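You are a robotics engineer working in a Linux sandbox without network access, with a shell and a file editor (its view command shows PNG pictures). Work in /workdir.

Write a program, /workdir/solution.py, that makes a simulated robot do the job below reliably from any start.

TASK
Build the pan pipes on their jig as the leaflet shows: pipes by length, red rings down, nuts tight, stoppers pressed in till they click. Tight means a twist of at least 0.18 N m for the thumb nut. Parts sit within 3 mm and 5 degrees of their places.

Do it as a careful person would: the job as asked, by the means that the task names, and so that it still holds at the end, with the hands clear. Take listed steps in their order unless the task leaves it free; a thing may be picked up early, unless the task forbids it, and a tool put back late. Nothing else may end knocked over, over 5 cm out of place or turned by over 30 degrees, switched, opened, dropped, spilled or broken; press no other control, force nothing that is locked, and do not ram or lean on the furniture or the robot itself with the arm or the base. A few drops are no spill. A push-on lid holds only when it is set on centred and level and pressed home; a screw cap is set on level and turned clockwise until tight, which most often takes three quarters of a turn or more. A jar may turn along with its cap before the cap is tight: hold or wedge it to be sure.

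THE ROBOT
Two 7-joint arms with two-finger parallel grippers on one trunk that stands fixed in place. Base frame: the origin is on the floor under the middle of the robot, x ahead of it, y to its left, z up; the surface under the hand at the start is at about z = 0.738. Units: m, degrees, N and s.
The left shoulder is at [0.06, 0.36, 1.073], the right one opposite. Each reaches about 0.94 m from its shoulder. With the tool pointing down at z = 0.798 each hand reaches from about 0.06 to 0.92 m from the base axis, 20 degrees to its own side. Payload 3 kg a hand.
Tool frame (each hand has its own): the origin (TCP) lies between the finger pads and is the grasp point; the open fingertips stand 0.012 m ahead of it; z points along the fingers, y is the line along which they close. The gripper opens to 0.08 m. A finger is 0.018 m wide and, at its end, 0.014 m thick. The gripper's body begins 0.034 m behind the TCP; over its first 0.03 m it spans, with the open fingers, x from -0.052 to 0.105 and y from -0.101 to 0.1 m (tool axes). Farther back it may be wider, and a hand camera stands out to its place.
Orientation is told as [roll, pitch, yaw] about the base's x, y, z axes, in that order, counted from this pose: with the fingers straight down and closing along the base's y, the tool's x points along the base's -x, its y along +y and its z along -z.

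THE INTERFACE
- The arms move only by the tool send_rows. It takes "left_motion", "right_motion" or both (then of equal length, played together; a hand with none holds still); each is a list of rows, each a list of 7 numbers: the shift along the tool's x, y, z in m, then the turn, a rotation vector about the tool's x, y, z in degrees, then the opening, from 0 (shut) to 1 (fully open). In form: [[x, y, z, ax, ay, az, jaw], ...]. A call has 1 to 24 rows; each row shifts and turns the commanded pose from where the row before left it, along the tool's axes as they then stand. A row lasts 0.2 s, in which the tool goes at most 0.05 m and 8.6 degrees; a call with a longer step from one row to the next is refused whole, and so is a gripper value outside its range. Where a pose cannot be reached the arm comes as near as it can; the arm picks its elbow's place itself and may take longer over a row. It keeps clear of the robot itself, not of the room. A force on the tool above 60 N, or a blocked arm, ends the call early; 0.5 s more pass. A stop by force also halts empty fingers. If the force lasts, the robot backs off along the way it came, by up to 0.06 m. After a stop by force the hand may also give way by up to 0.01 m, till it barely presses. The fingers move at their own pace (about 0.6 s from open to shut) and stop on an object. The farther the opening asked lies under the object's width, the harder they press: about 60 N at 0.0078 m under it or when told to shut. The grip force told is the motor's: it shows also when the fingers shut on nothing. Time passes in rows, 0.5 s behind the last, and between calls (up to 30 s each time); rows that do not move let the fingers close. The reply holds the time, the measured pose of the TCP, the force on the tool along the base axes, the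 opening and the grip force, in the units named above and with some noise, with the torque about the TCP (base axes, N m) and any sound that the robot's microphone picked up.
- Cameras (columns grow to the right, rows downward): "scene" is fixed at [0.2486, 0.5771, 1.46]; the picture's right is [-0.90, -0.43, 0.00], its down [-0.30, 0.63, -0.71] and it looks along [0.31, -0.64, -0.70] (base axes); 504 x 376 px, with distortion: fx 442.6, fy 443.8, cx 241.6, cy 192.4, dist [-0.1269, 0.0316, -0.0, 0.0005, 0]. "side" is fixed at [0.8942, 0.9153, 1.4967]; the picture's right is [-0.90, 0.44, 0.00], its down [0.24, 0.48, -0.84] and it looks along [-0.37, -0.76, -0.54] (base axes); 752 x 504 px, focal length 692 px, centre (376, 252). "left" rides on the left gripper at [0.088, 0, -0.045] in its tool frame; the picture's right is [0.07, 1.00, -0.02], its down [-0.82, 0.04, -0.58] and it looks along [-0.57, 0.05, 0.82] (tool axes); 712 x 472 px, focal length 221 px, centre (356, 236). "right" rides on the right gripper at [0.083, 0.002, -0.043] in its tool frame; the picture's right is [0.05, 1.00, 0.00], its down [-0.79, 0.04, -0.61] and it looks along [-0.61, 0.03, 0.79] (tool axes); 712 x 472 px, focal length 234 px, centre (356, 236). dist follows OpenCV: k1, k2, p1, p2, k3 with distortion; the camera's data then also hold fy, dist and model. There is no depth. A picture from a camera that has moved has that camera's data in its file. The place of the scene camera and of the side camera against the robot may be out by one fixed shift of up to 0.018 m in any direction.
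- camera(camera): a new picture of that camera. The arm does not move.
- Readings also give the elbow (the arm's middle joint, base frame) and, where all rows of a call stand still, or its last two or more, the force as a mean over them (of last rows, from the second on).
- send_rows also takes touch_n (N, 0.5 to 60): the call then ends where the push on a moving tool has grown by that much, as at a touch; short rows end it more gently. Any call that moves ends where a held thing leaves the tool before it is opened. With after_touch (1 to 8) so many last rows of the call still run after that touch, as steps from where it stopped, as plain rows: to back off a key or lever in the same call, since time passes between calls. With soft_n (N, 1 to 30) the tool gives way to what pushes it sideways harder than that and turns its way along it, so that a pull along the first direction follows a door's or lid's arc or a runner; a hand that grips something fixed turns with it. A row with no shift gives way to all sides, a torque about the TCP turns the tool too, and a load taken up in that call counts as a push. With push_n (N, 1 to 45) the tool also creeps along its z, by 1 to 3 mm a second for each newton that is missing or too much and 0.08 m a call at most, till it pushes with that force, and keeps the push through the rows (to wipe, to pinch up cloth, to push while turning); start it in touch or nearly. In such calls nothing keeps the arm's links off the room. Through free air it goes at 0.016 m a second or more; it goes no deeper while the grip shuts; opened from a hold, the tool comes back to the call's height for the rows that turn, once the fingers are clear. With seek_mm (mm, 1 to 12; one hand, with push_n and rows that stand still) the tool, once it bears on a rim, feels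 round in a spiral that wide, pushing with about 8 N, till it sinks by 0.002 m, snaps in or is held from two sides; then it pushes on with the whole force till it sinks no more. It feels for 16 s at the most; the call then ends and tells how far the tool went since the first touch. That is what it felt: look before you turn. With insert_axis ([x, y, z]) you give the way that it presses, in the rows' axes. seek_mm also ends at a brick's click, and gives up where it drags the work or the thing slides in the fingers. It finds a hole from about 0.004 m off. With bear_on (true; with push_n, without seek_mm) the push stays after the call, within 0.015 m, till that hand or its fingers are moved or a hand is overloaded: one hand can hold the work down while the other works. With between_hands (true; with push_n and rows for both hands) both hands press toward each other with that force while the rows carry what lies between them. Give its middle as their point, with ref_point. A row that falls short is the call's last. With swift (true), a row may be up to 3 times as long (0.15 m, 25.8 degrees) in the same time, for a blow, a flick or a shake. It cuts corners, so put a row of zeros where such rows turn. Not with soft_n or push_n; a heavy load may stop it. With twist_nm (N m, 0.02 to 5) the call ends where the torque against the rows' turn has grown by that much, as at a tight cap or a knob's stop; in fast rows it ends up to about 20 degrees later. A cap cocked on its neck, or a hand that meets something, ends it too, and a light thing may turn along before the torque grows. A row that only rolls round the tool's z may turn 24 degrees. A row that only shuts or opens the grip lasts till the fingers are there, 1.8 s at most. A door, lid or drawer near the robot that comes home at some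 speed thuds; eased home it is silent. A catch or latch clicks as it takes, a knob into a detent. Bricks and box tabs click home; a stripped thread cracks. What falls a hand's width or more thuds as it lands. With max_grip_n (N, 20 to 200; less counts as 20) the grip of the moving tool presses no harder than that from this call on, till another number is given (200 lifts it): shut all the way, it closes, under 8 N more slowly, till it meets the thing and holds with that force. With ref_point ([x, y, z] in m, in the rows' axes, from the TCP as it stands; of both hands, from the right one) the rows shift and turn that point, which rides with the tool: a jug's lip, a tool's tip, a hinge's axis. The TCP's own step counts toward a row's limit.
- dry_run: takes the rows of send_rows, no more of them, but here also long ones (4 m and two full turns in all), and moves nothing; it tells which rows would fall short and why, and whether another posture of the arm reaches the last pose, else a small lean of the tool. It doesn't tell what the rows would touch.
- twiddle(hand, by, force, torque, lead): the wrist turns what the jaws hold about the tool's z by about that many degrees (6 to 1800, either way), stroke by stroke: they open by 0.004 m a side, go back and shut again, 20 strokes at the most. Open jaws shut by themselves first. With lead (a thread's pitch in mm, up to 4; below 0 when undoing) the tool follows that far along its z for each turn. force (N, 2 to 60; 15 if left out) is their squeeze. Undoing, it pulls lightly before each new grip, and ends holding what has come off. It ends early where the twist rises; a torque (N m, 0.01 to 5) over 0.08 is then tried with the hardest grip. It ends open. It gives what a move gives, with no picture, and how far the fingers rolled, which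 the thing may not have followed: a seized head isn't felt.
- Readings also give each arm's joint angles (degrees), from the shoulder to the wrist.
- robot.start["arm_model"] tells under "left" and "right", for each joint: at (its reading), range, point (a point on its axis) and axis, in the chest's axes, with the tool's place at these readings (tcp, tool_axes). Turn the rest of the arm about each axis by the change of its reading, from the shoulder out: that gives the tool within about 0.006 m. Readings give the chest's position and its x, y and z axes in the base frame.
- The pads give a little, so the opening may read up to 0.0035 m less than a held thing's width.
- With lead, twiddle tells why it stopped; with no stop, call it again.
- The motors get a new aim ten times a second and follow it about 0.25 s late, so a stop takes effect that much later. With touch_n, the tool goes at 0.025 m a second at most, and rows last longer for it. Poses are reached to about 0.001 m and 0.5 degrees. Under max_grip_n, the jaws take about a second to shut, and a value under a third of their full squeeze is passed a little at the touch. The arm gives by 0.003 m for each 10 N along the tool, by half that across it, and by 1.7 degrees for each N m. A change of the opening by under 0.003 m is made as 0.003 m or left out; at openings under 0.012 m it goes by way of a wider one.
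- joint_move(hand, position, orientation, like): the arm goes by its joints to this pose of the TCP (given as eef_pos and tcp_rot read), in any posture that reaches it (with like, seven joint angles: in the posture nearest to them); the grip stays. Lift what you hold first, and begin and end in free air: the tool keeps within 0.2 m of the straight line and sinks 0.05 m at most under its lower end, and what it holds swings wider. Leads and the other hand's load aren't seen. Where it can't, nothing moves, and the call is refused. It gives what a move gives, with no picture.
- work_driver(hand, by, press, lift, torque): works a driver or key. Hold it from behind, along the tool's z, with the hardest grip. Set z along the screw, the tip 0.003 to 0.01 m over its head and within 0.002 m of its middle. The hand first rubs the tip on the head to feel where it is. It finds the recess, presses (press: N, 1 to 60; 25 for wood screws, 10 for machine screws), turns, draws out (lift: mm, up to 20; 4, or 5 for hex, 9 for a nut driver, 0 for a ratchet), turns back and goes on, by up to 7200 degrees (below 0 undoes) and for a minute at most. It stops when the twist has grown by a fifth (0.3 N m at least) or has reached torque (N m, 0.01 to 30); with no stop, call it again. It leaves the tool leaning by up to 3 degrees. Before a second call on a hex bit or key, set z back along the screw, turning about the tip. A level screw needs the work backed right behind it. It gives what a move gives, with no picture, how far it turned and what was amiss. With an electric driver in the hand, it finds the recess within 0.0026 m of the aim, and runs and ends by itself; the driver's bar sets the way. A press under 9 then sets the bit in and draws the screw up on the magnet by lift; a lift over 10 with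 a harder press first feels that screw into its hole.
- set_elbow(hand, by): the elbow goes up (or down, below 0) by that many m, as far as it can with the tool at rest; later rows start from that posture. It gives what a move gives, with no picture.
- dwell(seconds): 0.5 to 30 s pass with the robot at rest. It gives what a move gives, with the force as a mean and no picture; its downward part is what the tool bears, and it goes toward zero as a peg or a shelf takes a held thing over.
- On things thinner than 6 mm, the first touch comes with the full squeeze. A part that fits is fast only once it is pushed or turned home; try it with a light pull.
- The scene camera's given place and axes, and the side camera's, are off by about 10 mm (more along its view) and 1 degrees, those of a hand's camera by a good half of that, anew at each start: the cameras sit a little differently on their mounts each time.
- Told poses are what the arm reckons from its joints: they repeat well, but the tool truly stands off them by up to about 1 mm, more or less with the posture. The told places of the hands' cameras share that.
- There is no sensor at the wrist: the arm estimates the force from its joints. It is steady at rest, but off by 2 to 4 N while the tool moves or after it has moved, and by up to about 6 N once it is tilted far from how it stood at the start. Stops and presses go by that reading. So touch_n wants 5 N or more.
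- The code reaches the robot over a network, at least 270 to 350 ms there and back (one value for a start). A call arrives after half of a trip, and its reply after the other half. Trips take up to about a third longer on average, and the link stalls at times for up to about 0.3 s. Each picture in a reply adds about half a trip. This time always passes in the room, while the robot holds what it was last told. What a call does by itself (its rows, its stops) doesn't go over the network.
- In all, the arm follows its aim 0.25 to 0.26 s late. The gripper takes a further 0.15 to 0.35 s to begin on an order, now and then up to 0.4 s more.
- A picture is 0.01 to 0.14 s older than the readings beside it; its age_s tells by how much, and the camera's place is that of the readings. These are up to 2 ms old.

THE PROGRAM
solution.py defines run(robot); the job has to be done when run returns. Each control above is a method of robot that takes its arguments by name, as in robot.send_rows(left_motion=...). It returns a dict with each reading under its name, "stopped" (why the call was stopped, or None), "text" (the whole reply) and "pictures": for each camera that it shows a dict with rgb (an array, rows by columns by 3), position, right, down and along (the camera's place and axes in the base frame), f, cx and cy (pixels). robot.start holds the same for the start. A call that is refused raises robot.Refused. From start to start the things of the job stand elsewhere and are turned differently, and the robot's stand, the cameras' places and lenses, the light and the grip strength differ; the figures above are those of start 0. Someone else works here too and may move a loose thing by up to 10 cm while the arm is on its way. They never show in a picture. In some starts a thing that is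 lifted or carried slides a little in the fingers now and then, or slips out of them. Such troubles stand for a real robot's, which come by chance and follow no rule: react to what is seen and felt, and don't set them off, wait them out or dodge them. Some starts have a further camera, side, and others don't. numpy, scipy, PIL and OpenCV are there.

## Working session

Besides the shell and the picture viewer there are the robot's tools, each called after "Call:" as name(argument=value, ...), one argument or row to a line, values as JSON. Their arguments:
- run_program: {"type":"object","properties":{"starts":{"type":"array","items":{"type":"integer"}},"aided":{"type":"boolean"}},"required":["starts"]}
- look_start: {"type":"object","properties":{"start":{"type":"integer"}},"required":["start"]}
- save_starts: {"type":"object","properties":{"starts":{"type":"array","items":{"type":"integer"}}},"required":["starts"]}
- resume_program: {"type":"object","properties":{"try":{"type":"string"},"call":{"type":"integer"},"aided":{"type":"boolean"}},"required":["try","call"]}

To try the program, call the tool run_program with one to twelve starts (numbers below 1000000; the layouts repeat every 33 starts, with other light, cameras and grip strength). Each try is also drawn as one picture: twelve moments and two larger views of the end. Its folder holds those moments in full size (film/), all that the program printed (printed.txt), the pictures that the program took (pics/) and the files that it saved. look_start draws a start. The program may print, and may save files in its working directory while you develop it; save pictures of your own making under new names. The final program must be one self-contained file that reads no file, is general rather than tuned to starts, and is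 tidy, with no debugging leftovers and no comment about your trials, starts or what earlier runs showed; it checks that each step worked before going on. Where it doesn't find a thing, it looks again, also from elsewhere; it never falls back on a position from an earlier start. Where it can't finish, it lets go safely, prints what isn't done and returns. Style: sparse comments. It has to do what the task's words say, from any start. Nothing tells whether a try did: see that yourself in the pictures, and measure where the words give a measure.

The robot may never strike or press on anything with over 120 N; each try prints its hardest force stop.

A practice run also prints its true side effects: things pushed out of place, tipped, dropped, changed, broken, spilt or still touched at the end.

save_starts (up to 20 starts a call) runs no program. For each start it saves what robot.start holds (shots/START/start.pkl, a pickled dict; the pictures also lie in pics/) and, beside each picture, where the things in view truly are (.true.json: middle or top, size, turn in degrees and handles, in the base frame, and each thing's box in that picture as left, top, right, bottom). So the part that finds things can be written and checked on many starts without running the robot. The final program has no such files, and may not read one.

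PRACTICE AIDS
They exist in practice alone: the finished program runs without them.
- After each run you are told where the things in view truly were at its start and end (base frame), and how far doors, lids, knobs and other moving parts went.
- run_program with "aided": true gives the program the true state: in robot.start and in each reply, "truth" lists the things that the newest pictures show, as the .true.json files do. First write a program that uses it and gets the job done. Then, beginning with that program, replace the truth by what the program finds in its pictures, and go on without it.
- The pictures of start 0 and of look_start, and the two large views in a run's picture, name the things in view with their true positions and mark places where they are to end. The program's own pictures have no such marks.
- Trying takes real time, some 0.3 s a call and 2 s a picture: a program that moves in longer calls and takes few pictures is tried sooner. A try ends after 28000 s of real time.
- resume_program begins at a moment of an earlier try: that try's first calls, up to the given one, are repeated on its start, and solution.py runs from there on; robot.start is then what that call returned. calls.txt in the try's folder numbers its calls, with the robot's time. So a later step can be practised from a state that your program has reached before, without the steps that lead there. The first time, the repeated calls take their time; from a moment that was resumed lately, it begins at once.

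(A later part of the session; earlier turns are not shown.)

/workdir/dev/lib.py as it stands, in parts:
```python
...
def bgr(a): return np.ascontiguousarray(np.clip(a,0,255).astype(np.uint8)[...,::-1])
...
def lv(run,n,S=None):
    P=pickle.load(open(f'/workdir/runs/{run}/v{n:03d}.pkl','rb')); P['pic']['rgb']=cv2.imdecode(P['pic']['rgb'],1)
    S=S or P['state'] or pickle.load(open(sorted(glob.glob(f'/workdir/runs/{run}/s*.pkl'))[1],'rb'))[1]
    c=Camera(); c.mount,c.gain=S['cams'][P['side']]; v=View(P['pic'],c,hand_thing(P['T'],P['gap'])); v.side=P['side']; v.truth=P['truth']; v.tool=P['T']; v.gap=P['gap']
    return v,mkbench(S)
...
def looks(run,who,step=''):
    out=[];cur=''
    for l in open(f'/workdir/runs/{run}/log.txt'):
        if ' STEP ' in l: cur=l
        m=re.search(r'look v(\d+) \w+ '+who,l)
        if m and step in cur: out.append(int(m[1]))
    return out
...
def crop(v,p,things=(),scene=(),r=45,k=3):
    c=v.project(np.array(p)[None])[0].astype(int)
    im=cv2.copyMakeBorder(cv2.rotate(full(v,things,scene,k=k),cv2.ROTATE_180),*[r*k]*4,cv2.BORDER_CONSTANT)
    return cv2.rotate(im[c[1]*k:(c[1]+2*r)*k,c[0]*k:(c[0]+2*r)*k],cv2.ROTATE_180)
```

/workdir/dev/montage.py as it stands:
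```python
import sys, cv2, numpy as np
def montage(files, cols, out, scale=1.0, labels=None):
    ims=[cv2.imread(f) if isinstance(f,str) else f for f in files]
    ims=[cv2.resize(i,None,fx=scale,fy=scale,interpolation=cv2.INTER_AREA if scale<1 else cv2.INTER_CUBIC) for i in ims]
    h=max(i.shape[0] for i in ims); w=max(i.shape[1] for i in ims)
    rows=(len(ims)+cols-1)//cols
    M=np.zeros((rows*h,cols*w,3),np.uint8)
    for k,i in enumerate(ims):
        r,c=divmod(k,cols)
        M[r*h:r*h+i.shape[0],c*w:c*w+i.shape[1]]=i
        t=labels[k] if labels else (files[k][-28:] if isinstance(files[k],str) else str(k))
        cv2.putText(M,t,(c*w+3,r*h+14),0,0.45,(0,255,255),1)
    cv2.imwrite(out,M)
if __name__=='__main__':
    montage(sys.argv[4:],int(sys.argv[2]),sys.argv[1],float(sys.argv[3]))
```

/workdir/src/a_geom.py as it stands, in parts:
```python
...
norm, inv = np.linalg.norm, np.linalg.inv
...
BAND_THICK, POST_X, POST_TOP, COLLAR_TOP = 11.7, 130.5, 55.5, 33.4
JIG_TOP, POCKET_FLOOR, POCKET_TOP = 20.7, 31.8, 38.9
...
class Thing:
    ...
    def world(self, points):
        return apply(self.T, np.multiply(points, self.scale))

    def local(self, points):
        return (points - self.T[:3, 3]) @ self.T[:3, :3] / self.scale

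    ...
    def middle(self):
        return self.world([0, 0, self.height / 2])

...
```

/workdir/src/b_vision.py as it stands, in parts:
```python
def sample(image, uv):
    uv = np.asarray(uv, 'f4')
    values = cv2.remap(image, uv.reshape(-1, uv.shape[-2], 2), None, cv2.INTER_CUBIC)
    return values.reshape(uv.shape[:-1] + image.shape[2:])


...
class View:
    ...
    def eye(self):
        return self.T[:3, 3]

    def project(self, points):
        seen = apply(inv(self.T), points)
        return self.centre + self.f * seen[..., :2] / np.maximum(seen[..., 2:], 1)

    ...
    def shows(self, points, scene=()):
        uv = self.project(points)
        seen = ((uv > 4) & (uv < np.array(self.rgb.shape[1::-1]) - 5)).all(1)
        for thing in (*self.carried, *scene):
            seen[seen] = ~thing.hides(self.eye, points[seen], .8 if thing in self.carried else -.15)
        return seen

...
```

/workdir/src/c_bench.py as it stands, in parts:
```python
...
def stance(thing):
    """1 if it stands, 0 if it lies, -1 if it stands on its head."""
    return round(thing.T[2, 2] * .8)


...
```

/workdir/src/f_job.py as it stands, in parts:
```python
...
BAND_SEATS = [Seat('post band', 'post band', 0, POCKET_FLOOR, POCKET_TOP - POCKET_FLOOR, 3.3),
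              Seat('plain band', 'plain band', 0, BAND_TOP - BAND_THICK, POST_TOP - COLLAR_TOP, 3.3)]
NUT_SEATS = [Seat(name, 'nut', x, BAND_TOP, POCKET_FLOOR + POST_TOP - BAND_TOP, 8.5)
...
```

```bash
cd /workdir/dev; for s in 4 6 7 9 11; do echo == $s; grep -B1 -A40 "slipped out" ../runs/019_start$s/log.txt | grep -E "slipped|thud|left the|search \[\(|PLAN" | sed -E 's/^ *[0-9.]+ //; s/Tz.*gap/gap/; s/\.0([],])/\1/g' | tr -s ' ' | cut -c1-175 | head -12; done
```

```text
== 4
#715 . r 24 [ 628.8 -168.1 902.7] [15.9, 44.8, -0.1] F [0.1, -0.1, 2.2] gap 0.0 37.0 row 4 (right hand): the held thing left the tool; the commanded thud 
#715 TROUBLE Trouble('the stopper slipped out of the fingers') 
#724 search [('stopper', 0, [-214, 54, 8])] missing []
#724 PLAN 0s ('right', 'stopper', 0, 'cost 14', 'at', [-214, 54, 8], '[616.3 -168.6 764.5 | 18.7 45.0 0]', 'open 29.0', 'build', '[710.4 84.0 916.1 | 103.9 -48.0 -0]')
== 6
#55 . r 16 [542.5 55.1 812. ] [83.5, -1.4, -0.3] F [0.7, 0.9, 0.5] gap 0.0 30.0 row 3 (right hand): the held thing left the tool; the commanded 
#55 TROUBLE Trouble('the post band slipped out of the fingers') 
#65 search [('post band', 1, [157, 93, 31])] missing []
#65 PLAN 0s ('right', 'post band', 1, 'cost 16', 'at', [157, 93, 31], '[541.6 61.4 757.5 | 83.0 -1.9 -0]', 'open 39.8', 'build', '[730.0 -92.8 785.3 | 89.7 0.0 0]')
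#417 . r 20 [ 772.4 -344.3 1011.5] [60.2, -17.8, -0.3] F [1.4, 0, -0.5] gap 0.0 21.0 row 5 (right hand): the held thing left the tool; the commanded thud 
#417 TROUBLE Trouble('the pipe 4 slipped out of the fingers') 
#429 search [('pipe 4', 1, [-261, -148, 67])] missing []
#429 PLAN 0s ('right', 'pipe 4', 1, 'cost 16', 'at', [-261, -148, 67], '[772.6 -347.2 856.7 | 15.0 -18.0 0]', 'open 28.3', 'build', '[730.0 -80.9 876.0 | 89.4 -18.0 -0]')
#520 . r 10 [ 716. -124.5 968.2] [89.3, -18, 0.6] F [-0.3, 0.6, 0.4] gap 3.2 0.1 row 3 (right hand): the held thing left the tool; the commanded thud 
#520 TROUBLE Trouble('the pipe 6 slipped out of the fingers') 
== 7
#58 . r 12 [564.2 -29. 838.4] [89.5, 0.4, 0.3] F [0.1, -1.5, -0.4] gap 0.0 17.8 row 5 (right hand): the held thing left the tool; the commanded 
#58 TROUBLE Trouble('the post band slipped out of the fingers') 
== 9
#814 . l 22 [512.3 16.1 814.8] [-33.5, -0.1, -0.1] F [0.1, -0.2, 1.7] gap 1.4 0.1 row 6 (left hand): the held thing left the tool; the commanded p 
#814 TROUBLE Trouble('the stopper slipped out of the fingers') 
#853 search [('stopper', 0, [-14, 23, 8]), ('stopper', 0, [120, 22, 8]), ('stopper', 0, [-46, -34, 8])] missing []
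#853 PLAN 20s ('right', 'stopper', 0, 'cost 24', 'at', [120, 22, 8], '[533.4 99.2 769.3 | 0.1 0.0 0]', 'open 37.0', 'rest', '[468.2 -236.5 769.0 | 71.3 0.0 0]')
== 11
#527 . r 16 [ 632.6 -165.8 975.1] [95.5, 0, 0.1] F [0, 0.2, -0.8] gap 5.0 0.0 row 12 (right hand): the held thing left the tool; the commanded thud 
#527 TROUBLE Trouble('the pipe 8 slipped out of the fingers') 
#539 search [('pipe 8', 0, [-79, -36, 9])] missing []
#539 PLAN 11s None
```

```bash
cd /workdir/dev; cat > t30.py <<'E'
from lib import *
ims=[]
for run,p,r in (('019_start6',(698,-128,810),70),('019_start7',(503,-50,762),125),('019_start11',(618,-148,762),70)):
    ns=looks(run,'look_at')[-10:]; V=[lv(run,n) for n in ns]
    v,b=min(V,key=lambda u:norm(u[0].eye[:2]-np.array(p)[:2]+[60,0])); print(run,b.missing,b.rings.local(np.array(p)).round(),[(t.kind,stance(t),t.middle.round()) for t in b.loose if norm(t.middle-p)<40])
    ims.append(cv2.resize(crop(v,p,[t for t in b.loose if norm(t.middle-p)<40],b.things,r=r,k=3),(400,400),interpolation=cv2.INTER_AREA))
montage(ims,3,'m.png')
E
OMP_NUM_THREADS=1 python3 t30.py
```

```text
019_start6 [] [-36. -70.  71.] []
019_start7 ['post band'] [-44. -15.  15.] [('stopper', 0, array([477., -48., 756.])), ('stopper', 0, array([507., -63., 756.]))]
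019_start11 [] [-79. -37.   9.] [('pipe 8', 0, array([ 618., -147.,  762.]))]
```

View /workdir/dev/m.png

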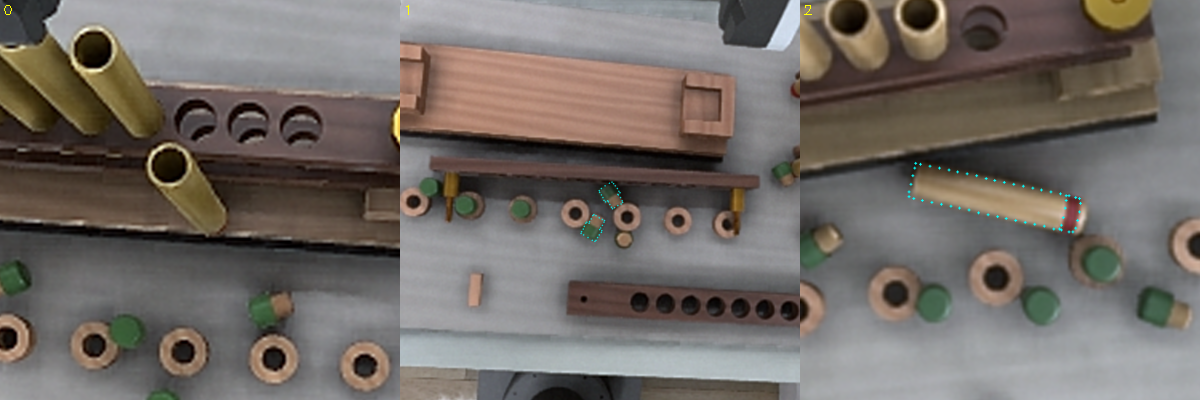

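```bash
cd /workdir/dev
cat > t33.py <<'E'
from lib import *
ims=[]
for run,n in (('019_start7',None),('018_start10',6),('019_start6',6),('019_start11',6),('018_start17',6),('019_start15',6)):
    U=[lv(run,k) for k in (1,4,9,12)]; b=U[0][1]; band=[t for t in b.loose if t.kind=='plain band'][0]
    P=band.world([(x,y,BAND_THICK) for x in (-120,-110,-100,100,110,120) for y in (-7,0,7)])
    F=np.vstack([sample(v.features,v.project(P))[v.shows(P)] for v,_ in U]); m=np.median(F,0)
    J=b.jig.world([(x,y,JIG_TOP) for x in (-80,0,80) for y in (-20,20)])
    print(run,m,F.std(0),'jig',np.median(sample(U[0][0].features,U[0][0].project(J)),0))
    v=lv(run,n or looks(run,'look_at')[1])[0]
    L=np.exp(-(((v.features-m)/[.4,.16,.16])**2).sum(2))
    ims.append(cv2.rotate(cv2.resize(np.vstack([bgr(v.rgb*v.camera.gain)[:330],np.repeat((L*255).astype('u1')[:330,:,None],3,2)]),None,fx=.5,fy=.5,interpolation=cv2.INTER_AREA),cv2.ROTATE_180))
montage(ims,3,'m.png')
E
OMP_NUM_THREADS=1 python3 t33.py
```

```text
019_start7 [ 4.53  0.22 -0.28] [0.05 0.05 0.06] jig [ 5.01  0.33 -0.34]
018_start10 [ 4.79  0.12 -0.23] [0.07 0.05 0.04] jig [ 5.43  0.27 -0.26]
019_start6 [ 4.46  0.28 -0.31] [0.06 0.02 0.02] jig [ 5.15  0.23 -0.19]
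019_start11 [ 4.72  0.15 -0.23] [0.2  0.06 0.06] jig [ 5.03  0.25 -0.13]
018_start17 [ 4.46  0.15 -0.26] [0.11 0.04 0.04] jig [ 5.16  0.22 -0.21]
019_start15 [ 4.7   0.27 -0.25] [0.08 0.04 0.04] jig [ 5.07  0.29 -0.23]
```

View /workdir/dev/m.png

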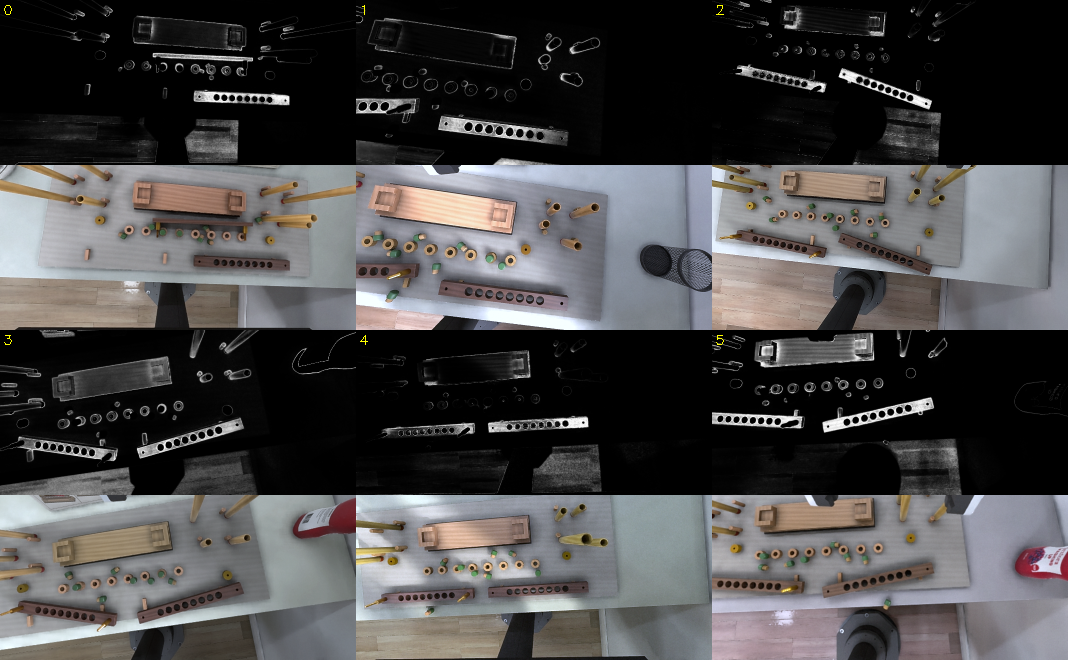

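```bash
cd /workdir; wc -l src/*; cat src/a_geom.py src/b_vision.py
```

```text
  210 src/a_geom.py
  242 src/b_vision.py
  227 src/c_bench.py
  211 src/d_arm.py
  236 src/e_plan.py
  429 src/f_job.py
  105 src/z_debug.py
 1660 total
"""Builds the pan pipes on their jig, guided by the two hand cameras. Lengths in mm, angles in degrees."""
import itertools
from collections import namedtuple
from contextlib import suppress
from functools import cached_property, lru_cache, partial

import cv2
import numpy as np
from scipy.optimize import least_squares
from scipy.spatial.transform import Rotation

norm, inv = np.linalg.norm, np.linalg.inv
UP = np.array([0., 0., 1.])
WOOD, GREEN, RED, DULL = range(4)

# Nominal sizes; the kit's scale is measured.
BAND_THICK, POST_X, POST_TOP, COLLAR_TOP = 11.7, 130.5, 55.5, 33.4
JIG_TOP, POCKET_FLOOR, POCKET_TOP = 20.7, 31.8, 38.9
NUT_HEIGHT, PIPE_RADIUS, SHANK, STOPPER_HEIGHT = 12.4, 8.3, 9.9, 22.3
HOLES_X = 23.05 * (3.5 - np.arange(8))
RINGS_X = 48. * (3.5 - np.arange(8))
PIPES = {f'pipe {i + 1}': 202.1 * k for i, k in enumerate((1, 8 / 9, 4 / 5, 2 / 3, 3 / 5, 1 / 2, 4 / 9, 2 / 5))}
KIT = {'post band': 1, 'plain band': 1, 'nut': 2, **dict.fromkeys(PIPES, 1), 'stopper': 8}


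def box(x, y, z, colour=WOOD):
    return [*((a + b) / 2 for a, b in (x, y, z)), *(abs(a - b) / 2 for a, b in (x, y, z)), False, colour, 0]


def rod(x, y, radius, z, colour=WOOD, flare=0.):
    return [x, y, sum(z) / 2, radius, radius, (z[1] - z[0]) / 2, True, colour, flare]


def make_shapes():
    """Solids (centre, half sizes, round, colour, flare at the foot) and hole mouths (x, y, z, radius) of each kind of thing."""
    band = [box((-144.8, 144.8), (-14.3, 14.3), (0, BAND_THICK), DULL)]
    holes = [(x, 0, BAND_THICK, 8.95) for x in HOLES_X]
    jig, posts, pegs = [box((-158.7, 158.7), (-38, 38), (6, JIG_TOP))], [], []
    for s in (1, -1):
        jig += [box((113.2 * s, 157 * s), (-26.7, 26.7), (JIG_TOP, POCKET_FLOOR)),
                box((145.3 * s, 157 * s), (-26.7, 26.7), (POCKET_FLOOR, POCKET_TOP))]
        jig += [box((113.2 * s, 145.3 * s), (15 * t, 26.7 * t), (POCKET_FLOOR, POCKET_TOP)) for t in (1, -1)]
        posts += [rod(POST_X * s, 0, 5.75, (BAND_THICK, COLLAR_TOP)), rod(POST_X * s, 0, 2.8, (COLLAR_TOP, POST_TOP))]
        pegs += [rod(x * s, y, 4.5, (0, 26)) for x, y in ((240, -79), (240, -156), (317.5, -67), (317.5, -140))]
        pegs += [box((x * s - 5, x * s + 5), (55, 95), (0, 7.6)) for x in (60.5, 273)]
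    shapes = {
        'rings': ([rod(x, 0, 12.5, (0, 10.2)) for x in RINGS_X], [(x, 0, 10.2, 6.2) for x in RINGS_X]),
        'pegs': (pegs, []),
        'jig': (jig, []),
        'post band': (band + posts, holes),
        'plain band': (band, holes + [(x, 0, BAND_THICK, 3.15) for x in (POST_X, -POST_X)]),
        'nut': ([rod(0, 0, 11.9, (3.7, NUT_HEIGHT))], [(0, 0, NUT_HEIGHT, 2.5)]),
        'stopper': ([rod(0, 0, 5.85, (.6, SHANK)), rod(0, 0, 7.6, (SHANK, 21.4), GREEN, .6)], []),
    }
    for name, length in PIPES.items():
        shapes[name] = ([rod(0, 0, PIPE_RADIUS, (2, 8.7), RED), rod(0, 0, PIPE_RADIUS, (8.7, length))],
                        [(0, 0, length, 6.45)])
    return {kind: (np.array(solids, float), holes) for kind, (solids, holes) in shapes.items()}


SHAPES = make_shapes()


def twist(step):
    T = np.eye(4)
    T[:3, :3], T[:3, 3] = cv2.Rodrigues(np.radians(step[3:6]))[0], step[:3]
    return T


def pose(at=(0, 0, 0), yaw=0., pitch=0., roll=0.):
    return twist([*at, 0, 0, yaw]) @ twist([0, 0, 0, 0, pitch, 0]) @ twist([0, 0, 0, roll, 0, 0])


def apply(T, points):
    return np.asarray(points, float) @ T[:3, :3].T + T[:3, 3]


def apart(a, b, shift, turn):
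    step = inv(a) @ b
    return norm(step[:3, 3]) > shift or np.trace(step) < 2 + 2 * np.cos(np.radians(turn))


def unit(v):
    return v / (norm(v, axis=-1, keepdims=True) + 1e-12)


def heading(v):
    return np.degrees(np.arctan2(v[1], v[0]))


def wrap(angle):
    return (angle + 180) % 360 - 180


def around(radians):
    return np.stack([np.cos(radians), np.sin(radians), np.zeros_like(radians)], -1)


def spaced(n):
    return (np.arange(n) + .5) / n * 2 - 1


@lru_cache
def surface_points(kind):
    points = []
    for *values, round_, _, _ in SHAPES[kind][0]:
        centre, half = np.reshape(values, (2, 3))
        x, y, z = (np.linspace(-h, h, int(h / 3) + 2) for h in half)
        if round_:
            rim = np.vstack([around(spaced(14) * np.pi) * half[0], np.zeros(3)])
            points += [centre + rim + h * UP for h in z]
        else:
            points.append(centre + list(itertools.product(x, y, z[-1:])))
    return np.vstack(points)


class Thing:
    """A rigid body of boxes and upright cylinders. Its z points up once it is built in, from its lowest face."""

    def __init__(self, kind, T, scale=1., shape=None):
        self.kind, self.T, self.scale = kind, T, scale
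        self.solids, self.holes = shape or SHAPES[kind]
        self.height = (self.solids[:, 2] + self.solids[:, 5]).max()
        self.radius = norm(np.abs(self.solids[:, :3] - UP * self.height / 2) + self.solids[:, 3:6], axis=1).max() * scale

    def world(self, points):
        return apply(self.T, np.multiply(points, self.scale))

    def local(self, points):
        return (points - self.T[:3, 3]) @ self.T[:3, :3] / self.scale

    @property
    def middle(self):
        return self.world([0, 0, self.height / 2])

    def cloud(self, swell=1.):
        return self.world(surface_points(self.kind) * [swell, swell, 1])

    def extents(self, carrier):
        """The lower and upper corners of boxes round the solids, with the thing riding on the carrier pose."""
        T = carrier @ self.T
        centres, halves = apply(T, self.solids[:, :3] * self.scale), self.solids[:, 3:6] @ np.abs(T[:3, :3].T) * self.scale
        return centres - halves, centres + halves

    def distance(self, points):
        offset = np.abs(self.local(points)[:, None] - self.solids[:, :3])
        radial = norm(offset[..., :2], axis=2) - self.solids[:, 3]
        offset -= self.solids[:, 3:6]
        round_ = self.solids[:, 6] > 0
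        offset[:, round_, 0], offset[:, round_, 1] = radial[:, round_], -np.inf
        return (norm(np.maximum(offset, 0), axis=2) + np.minimum(offset.max(2), 0)).min(1) * self.scale

    def hides(self, eye, points, margin):
        eye = self.local(eye)
        rays = (self.local(points) - eye)[:, None] + 1e-9
        centre, half = self.solids[:, :3] - eye, self.solids[:, 3:6] + margin
        near, far = (centre - half * np.sign(rays)) / rays, (centre + half * np.sign(rays)) / rays
        a, b = (rays[..., :2] ** 2).sum(2), (rays[..., :2] * centre[:, :2]).sum(2)
        root = np.sqrt(np.maximum(b * b - a * ((centre[:, :2] ** 2).sum(1) - half[:, 0] ** 2), 0))
        round_ = self.solids[:, 6] > 0
        near[:, round_, :2], far[:, round_, :2] = ((b - root) / a)[:, round_, None], ((b + root) / a)[:, round_, None]
        near = near.max(2)
        return ((near < far.min(2)) & (near > 0) & (near < 1)).any(1)

    def outline(self, eye):
        """Points on the edges seen from eye, with the step along the edge, the outward way and the inner colour."""
        e, parts = self.local(eye), []

        def line(middle, half, outward, colour):
            n = int(np.clip(norm(half) / 1.2, 2, 16))
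            parts.append(np.hstack([middle + spaced(n)[:, None] * half,
                                    np.tile([*half * 2 / n, *outward, colour], (n, 1))]))

        def arc(centre, radius, middle, span, sign, colour):
            n = int(np.clip(radius * span * 2, 6, 28) if sign < 0 else np.clip(radius * span / 2, 5, 16))
            out = around(middle + spaced(n) * span)
            parts.append(np.hstack([centre + out * radius, np.cross(UP, out) * radius * span * 2 / n, out * sign,
                                    np.full((n, 1), colour)]))

        for *values, round_, colour, flare in self.solids:
            centre, half = np.reshape(values, (2, 3))
            to, axes = e - centre, np.diag(half)
            if round_:
                facing, span = np.arctan2(to[1], to[0]), np.arccos(min(half[0] / norm(to[:2]), .999))
                for s in (1, -1):
                    out = around(facing + s * span)
                    line(centre + out * (half[0] + flare / 2), axes[2] - out * flare / 2, out, colour)
                    rim = (facing + np.pi, np.pi - span) if to[2] * s > half[2] else (facing, span)
                    arc(centre + s * axes[2], half[0] + flare * (s < 0), *rim, 1, colour)
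            else:
                for (i, j, k), s in itertools.product(itertools.permutations(range(3)), (1, -1)):
                    if abs(to[i]) > half[i] and not (to[j] * s > half[j] and j > i):
                        line(centre + np.sign(to[i]) * axes[i] + s * axes[j], axes[k], unit(s * axes[j]), colour)
        for *centre, radius in self.holes:
            if e[2] > centre[2]:
                arc(centre + .12 * UP, radius, 0, np.pi, -1, DULL if 'band' in self.kind else WOOD)
        rows, R = np.vstack(parts), self.T[:3, :3]
        points, along, outward = self.world(rows[:, :3]), rows[:, 3:6] @ R.T, rows[:, 6:9] @ R.T
        keep = (self.distance(points + .4 * outward) > .1) & ~self.hides(eye, points, -.15)
        return points[keep], along[keep], outward[keep], rows[keep, 9].astype(int)


def hand_thing(T, gap):
    solids = [box((-21, 21), (-102, 102), (-112, -34)), box((-53, -21), (-18, 18), (-112, -47)),
              box((70, 118), (-26, 26), (-90, -44)), box((21, 95), (-22, 22), (-130, -72)),
              rod(0, 0, 48, (-290, -112))]
    for s in (1, -1):
        for half, inner, outer, z in ((9, 0, 14.5, (-8, 12.3)), (10, 4, 21, (-20, -8)), (11, 9, 27, (-34, -20))):
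            solids.append(box((-half, half), (s * (gap / 2 + inner), s * (gap / 2 + outer)), z))
    return Thing('hand', T, shape=(np.array(solids, float), []))
def sample(image, uv):
    uv = np.asarray(uv, 'f4')
    values = cv2.remap(image, uv.reshape(-1, uv.shape[-2], 2), None, cv2.INTER_CUBIC)
    return values.reshape(uv.shape[:-1] + image.shape[2:])


def blur(image, sigma):
    return cv2.GaussianBlur(image, (0, 0), sigma)


def slopes(image):
    return cv2.Scharr(image, cv2.CV_32F, 1, 0) / 32, cv2.Scharr(image, cv2.CV_32F, 0, 1) / 32


def ramp(values, low, high):
    return np.clip((values - low) / (high - low), 0, 1)


class Camera:
    """What is learnt about a hand camera: how it truly sits, and its colour cast."""

    def __init__(self):
        self.mount, self.gain = np.eye(4), np.ones(3)


class View:
    def __init__(self, picture, camera, hand):
        self.rgb, self.f, self.camera, self.carried = np.asarray(picture['rgb']), picture['f'], camera, [hand]
        self.centre = np.array([picture['cx'], picture['cy']]) - .5
        self.told = pose(np.multiply(picture['position'], 1000))
        u, _, vt = np.linalg.svd(np.transpose([picture[axis] for axis in ('right', 'down', 'along')]))
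        self.told[:3, :3] = u @ vt

    @property
    def T(self):
        return self.told @ self.camera.mount

    @property
    def eye(self):
        return self.T[:3, 3]

    def project(self, points):
        seen = apply(inv(self.T), points)
        return self.centre + self.f * seen[..., :2] / np.maximum(seen[..., 2:], 1)

    def ray(self, uv):
        xy = (uv - self.centre) / self.f
        return unit(np.concatenate([xy, np.ones_like(xy[..., :1])], -1) @ self.T[:3, :3].T)

    def on_level(self, uv, z):
        ray = self.ray(uv)
        return self.eye + ray * (z - self.eye[2]) / np.minimum(ray[..., 2:], -1e-3)

    def in_line(self, thing, others):
        eye = self.eye
        across = np.eye(3) - np.outer(*[unit(thing.middle - eye)] * 2)
        return [other for other in others if norm(across @ (other.middle - eye)) < thing.radius + other.radius]

    def shows(self, points, scene=()):
        uv = self.project(points)
        seen = ((uv > 4) & (uv < np.array(self.rgb.shape[1::-1]) - 5)).all(1)
        for thing in (*self.carried, *scene):
            seen[seen] = ~thing.hides(self.eye, points[seen], .8 if thing in self.carried else -.15)
        return seen

    def shows_wood(self, points):
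        wood = sample(self.levels[0][1], self.project(points))[:, WOOD]
        return wood.sum() > 3 and (wood - .7) @ self.shows(points) > .5

    @cached_property
    def features(self):
        r, g, b = cv2.split(np.log(blur(self.rgb.astype('f4'), .5) * self.camera.gain.astype('f4') + 20))
        return cv2.merge([(r + g + b) / 3, r - b, 1.5 * (g - r)])

    @cached_property
    def redness(self):
        return np.maximum(-self.features[..., 2] - .2, 0) ** 2

    @cached_property
    def levels(self):
        """Pyramid of edge direction (as a doubled angle) and of how wood-coloured, green and red each pixel is."""
        gx, gy = slopes(self.features)
        xx, yy, xy = (gx * gx).sum(2), (gy * gy).sum(2), (gx * gy).sum(2)
        strength = cv2.dilate(xx + yy, np.ones((3, 3))) + 3 * np.median(xx + yy) + 1e-4
        _, warm, green = cv2.split(blur(self.features, .6))
        leafy = ramp(np.minimum(green, green + 1.5 * warm), .06, .16)
        colours = [ramp(warm, .04, .14) * ramp(.15 * warm - green, -.03, .05), leafy, ramp(-green, .3, .5), 1 - leafy]
        levels = [(cv2.merge([(xx - yy) / strength, 2 * xy / strength]), cv2.merge(colours))]
        for _ in range(4):
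            levels.append(tuple(cv2.pyrDown(image) for image in levels[-1]))
        return levels

    def discs(self, frame, half, *rims):
        """Map, 1.5 mm a cell in the frame's plane, of how well each rim (radius, feature, sign) fits there."""
        to_plane = np.array([[1.5, 0, -half[0]], [0, 1.5, -half[1]], [0, 0, 0], [0, 0, 1]])
        lens = np.array([[self.f, 0, self.centre[0], 0], [0, self.f, self.centre[1], 0], [0, 0, 1, 0]])
        flat = cv2.warpPerspective(self.features, lens @ inv(self.T) @ frame @ to_plane,
                                   (int(half[0] / .75), int(half[1] / .75)),
                                   flags=cv2.INTER_CUBIC | cv2.WARP_INVERSE_MAP)
        score = 0
        for radius, feature, sign in rims:
            gx, gy = slopes(flat[..., feature])
            size = sign * (np.hypot(gx, gy) + .015)
            y, x = np.mgrid[-12:13, -12:13] * 1.5 + 1e-6
            ring = np.exp(-(np.hypot(x, y) - radius) ** 2 / 1.2)
            ring /= -ring.sum() * np.hypot(x, y) * len(rims)
            score = score + cv2.filter2D(gx / size, -1, ring * x) + cv2.filter2D(gy / size, -1, ring * y)
        return score, (frame @ to_plane)[:3]


class Trace:
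    """The outline of a group of things in one view, and how it shifts there under small motions of the group."""

    def __init__(self, group, view, scene, frame=np.eye(4)):
        self.view, parts, self.total = view, [], 1e-9
        for thing in group:
            points, along, outward, colour = thing.outline(view.eye)
            uv = view.project(points)
            step = view.project(points + along / 10) - uv
            weight = np.minimum(norm(step, axis=1) * 5, 1)
            normal = unit(step[:, ::-1] * [1, -1])
            normal *= np.sign(((view.project(points + outward / 10) - uv) * normal).sum(1))[:, None]
            seen = view.shows(points, view.in_line(thing, {*group, *scene} - {thing}))
            parts.append([a[seen] for a in (points, uv, normal, weight, colour)])
            self.total += weight.sum()
        points, self.uv, self.normal, self.weight, self.colour = map(np.concatenate, zip(*parts))
        arm, axes = points - frame[:3, 3], frame[:3, :3].T
        motions = [*axes, *(np.cross(axis, arm) * np.pi / 180 for axis in axes), arm / 100]
        self.shifts = np.array([view.project(points + m / 10) - self.uv for m in motions], 'f4') * 10
        self.share = self.weight.sum() / self.total

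    def match(self, steps=np.zeros((1, 7)), level=0):
        """For each step, the summed weight of outline points that lie on an edge with the right colour inside."""
        if not len(self.uv):
            return np.zeros(len(steps))
        edges, colours = self.view.levels[level]
        uv = (self.uv.astype('f4') + np.tensordot(steps.astype('f4'), self.shifts, 1)) / 2 ** level
        (nx, ny), normal = self.normal.T, self.normal.astype('f4')
        edge = sample(edges, uv)
        edge = edge[..., 0] * (nx * nx - ny * ny) + edge[..., 1] * 2 * nx * ny
        inner = sample(colours, (uv if level else uv.mean(0, keepdims=True)) - normal * (1 if level else 1.5))
        inner = inner[:, np.arange(len(nx)), self.colour]
        return (np.maximum(edge, 0) * (.15 + .85 * inner)) @ self.weight

    def score(self, level=0):
        return self.match(level=level)[0] / (self.weight.sum() + 2)

    def evidence(self, level=0):
        return self.match(level=level)[0] - .25 * self.weight.sum()


def fit(group, views, spread, scene=(), frame=None, rounds=2):
    """Moves the group onto the edges in the views; spread gives the doubt in x, y, z, their turns and size (%)."""
    random, spread = np.random.default_rng(0), np.array([*spread, 0][:7], float)
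    frame = pose(group[0].middle, heading(group[0].T[:3, 0])) if frame is None else frame
    free, done = spread > 0, np.zeros(7)
    for turn in range(rounds):
        traces = [Trace(group, view, scene, frame) for view in views]
        shifts = np.concatenate([trace.shifts for trace in traces], 1).reshape(7, -1)[free]
        if not shifts.size:
            return 0.
        pixels = shifts @ shifts.T * 2 / shifts.shape[1]
        mean, cov = np.zeros(free.sum()), np.diag(spread[free] ** 2)
        if turn:
            cov = inv(inv(cov) + pixels / 1.5 ** 2)
        for _ in range(16):
            width = np.sqrt(np.trace(cov @ pixels))
            if width < .12:
                break
            steps = np.zeros((60 * free.sum(), 7))
            steps[:, free] = random.multivariate_normal(mean, cov, len(steps))
            level = int(np.clip(np.log2(width / .9), 0, 4))
            scores = sum(trace.match(steps, level) for trace in traces)
            scores *= np.exp(-.004 * (((steps + done)[:, free] / spread[free]) ** 2).sum(1))
            best = steps[np.argsort(-scores)[:len(steps) // 8]][:, free]
            cov = .25 * cov + .75 * (np.atleast_2d(np.cov(best.T)) + .2 * np.outer(*[best.mean(0) - mean] * 2))
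            mean = best.mean(0)
        step = np.zeros(7)
        step[free] = mean
        motion, done = frame @ twist(step) @ inv(frame), done + step
        frame = motion @ frame
        for thing in group:
            thing.T, thing.scale = motion @ thing.T, thing.scale * (1 + step[6] / 100)
    return sum(trace.match(step[None])[0] for trace in traces) / (sum(t.weight.sum() for t in traces) + 2)


def peaks(image, threshold, count):
    rows, columns = np.nonzero((image == cv2.dilate(image, np.ones((7, 7)))) & (image > threshold))
    return np.c_[columns, rows][np.argsort(-image[rows, columns])[:count]].astype(float)


def find_discs(score, to_world, threshold, count):
    return [to_world @ [*peak, 1] for peak in peaks(score, threshold, count)]


def find_rows(score, to_world, places, count):
    """Poses of the best straight rows of discs at the given places, x pointing to the robot's left."""
    wide, found = cv2.dilate(score, np.ones((3, 3))) + score / 4, []
    ways = around(np.radians(np.arange(0, 360, .75)))[:, None, :2]
    for first, stretch in itertools.product(peaks(score, .4, 40), (.94, .96, .98, 1, 1.02, 1.04, 1.06)):
        cells = first + ways * ((places[0] - places) * stretch / 1.5)[:, None]
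        totals = sample(wide, cells).mean(1)
        ends = np.c_[cells[totals.argmax(), [0, -1]], [1, 1]] @ to_world.T
        found.append((totals.max(), ends.mean(0), heading(ends[0] - ends[1]) % 180))
    rows = []
    for total, middle, yaw in sorted(found, key=lambda row: -row[0]):
        if total > .45 and len(rows) < count and all(norm(apply(inv(T), middle) / [10, 1, 1]) > 15 for T in rows):
            rows.append(pose(middle, yaw))
    return rows


def find_blobs(view, image, z, radius, threshold, count):
    pixels = radius * view.f / (view.eye[2] - z)
    return peaks(blur(image, .55 * pixels), threshold, count)


def calibrate(sightings, rings):
    """Finds the camera's mount and the row of rings that explain where the views saw the rings' centres."""
    camera, centres = sightings[0][0].camera, np.array(rings.holes)[:, :3]

    def misses(q):
        camera.mount, rings.T, rings.scale = twist(q), pose(q[6:9], q[9]), q[10] / 100
        return np.concatenate([(view.project(rings.world(centres)) - uv)[seen].ravel() for view, uv, seen in sightings])

    start = np.r_[np.zeros(6), rings.T[:3, 3], heading(rings.T[:3, 0]), 100]
    doubt = np.array([8, 8, 8, .7, .7, .7, 30, 30, 10, 5, 3]) * 5
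    best = least_squares(lambda q: np.r_[misses(q), (q - start) / doubt], start, loss='soft_l1', f_scale=.4).x
    return np.sqrt(np.mean(misses(best) ** 2))


def centre_rings(rings, views):
    """Slides the row by whole rings to where most of them are seen."""
    rows = [Thing('rings', rings.T @ pose([x * rings.scale, 0, 0]), rings.scale) for x in RINGS_X[:5] - RINGS_X[2]]
    rings.T = max(rows, key=lambda row: sum(Trace([row], view, ()).evidence() for view in views)).T


def sight_rings(view, rings, doubt):
    seen = Thing('rings', rings.T, rings.scale)
    fit([seen], [view], (doubt, doubt, doubt / 2, 0, 0, 1))
    score = fit([seen], [view], (1, 1, 2, 0, .7, .4))
    centres = seen.world(np.array(seen.holes)[:, :3])
    return (view, view.project(centres), view.shows(centres)) if score > .4 else None
```

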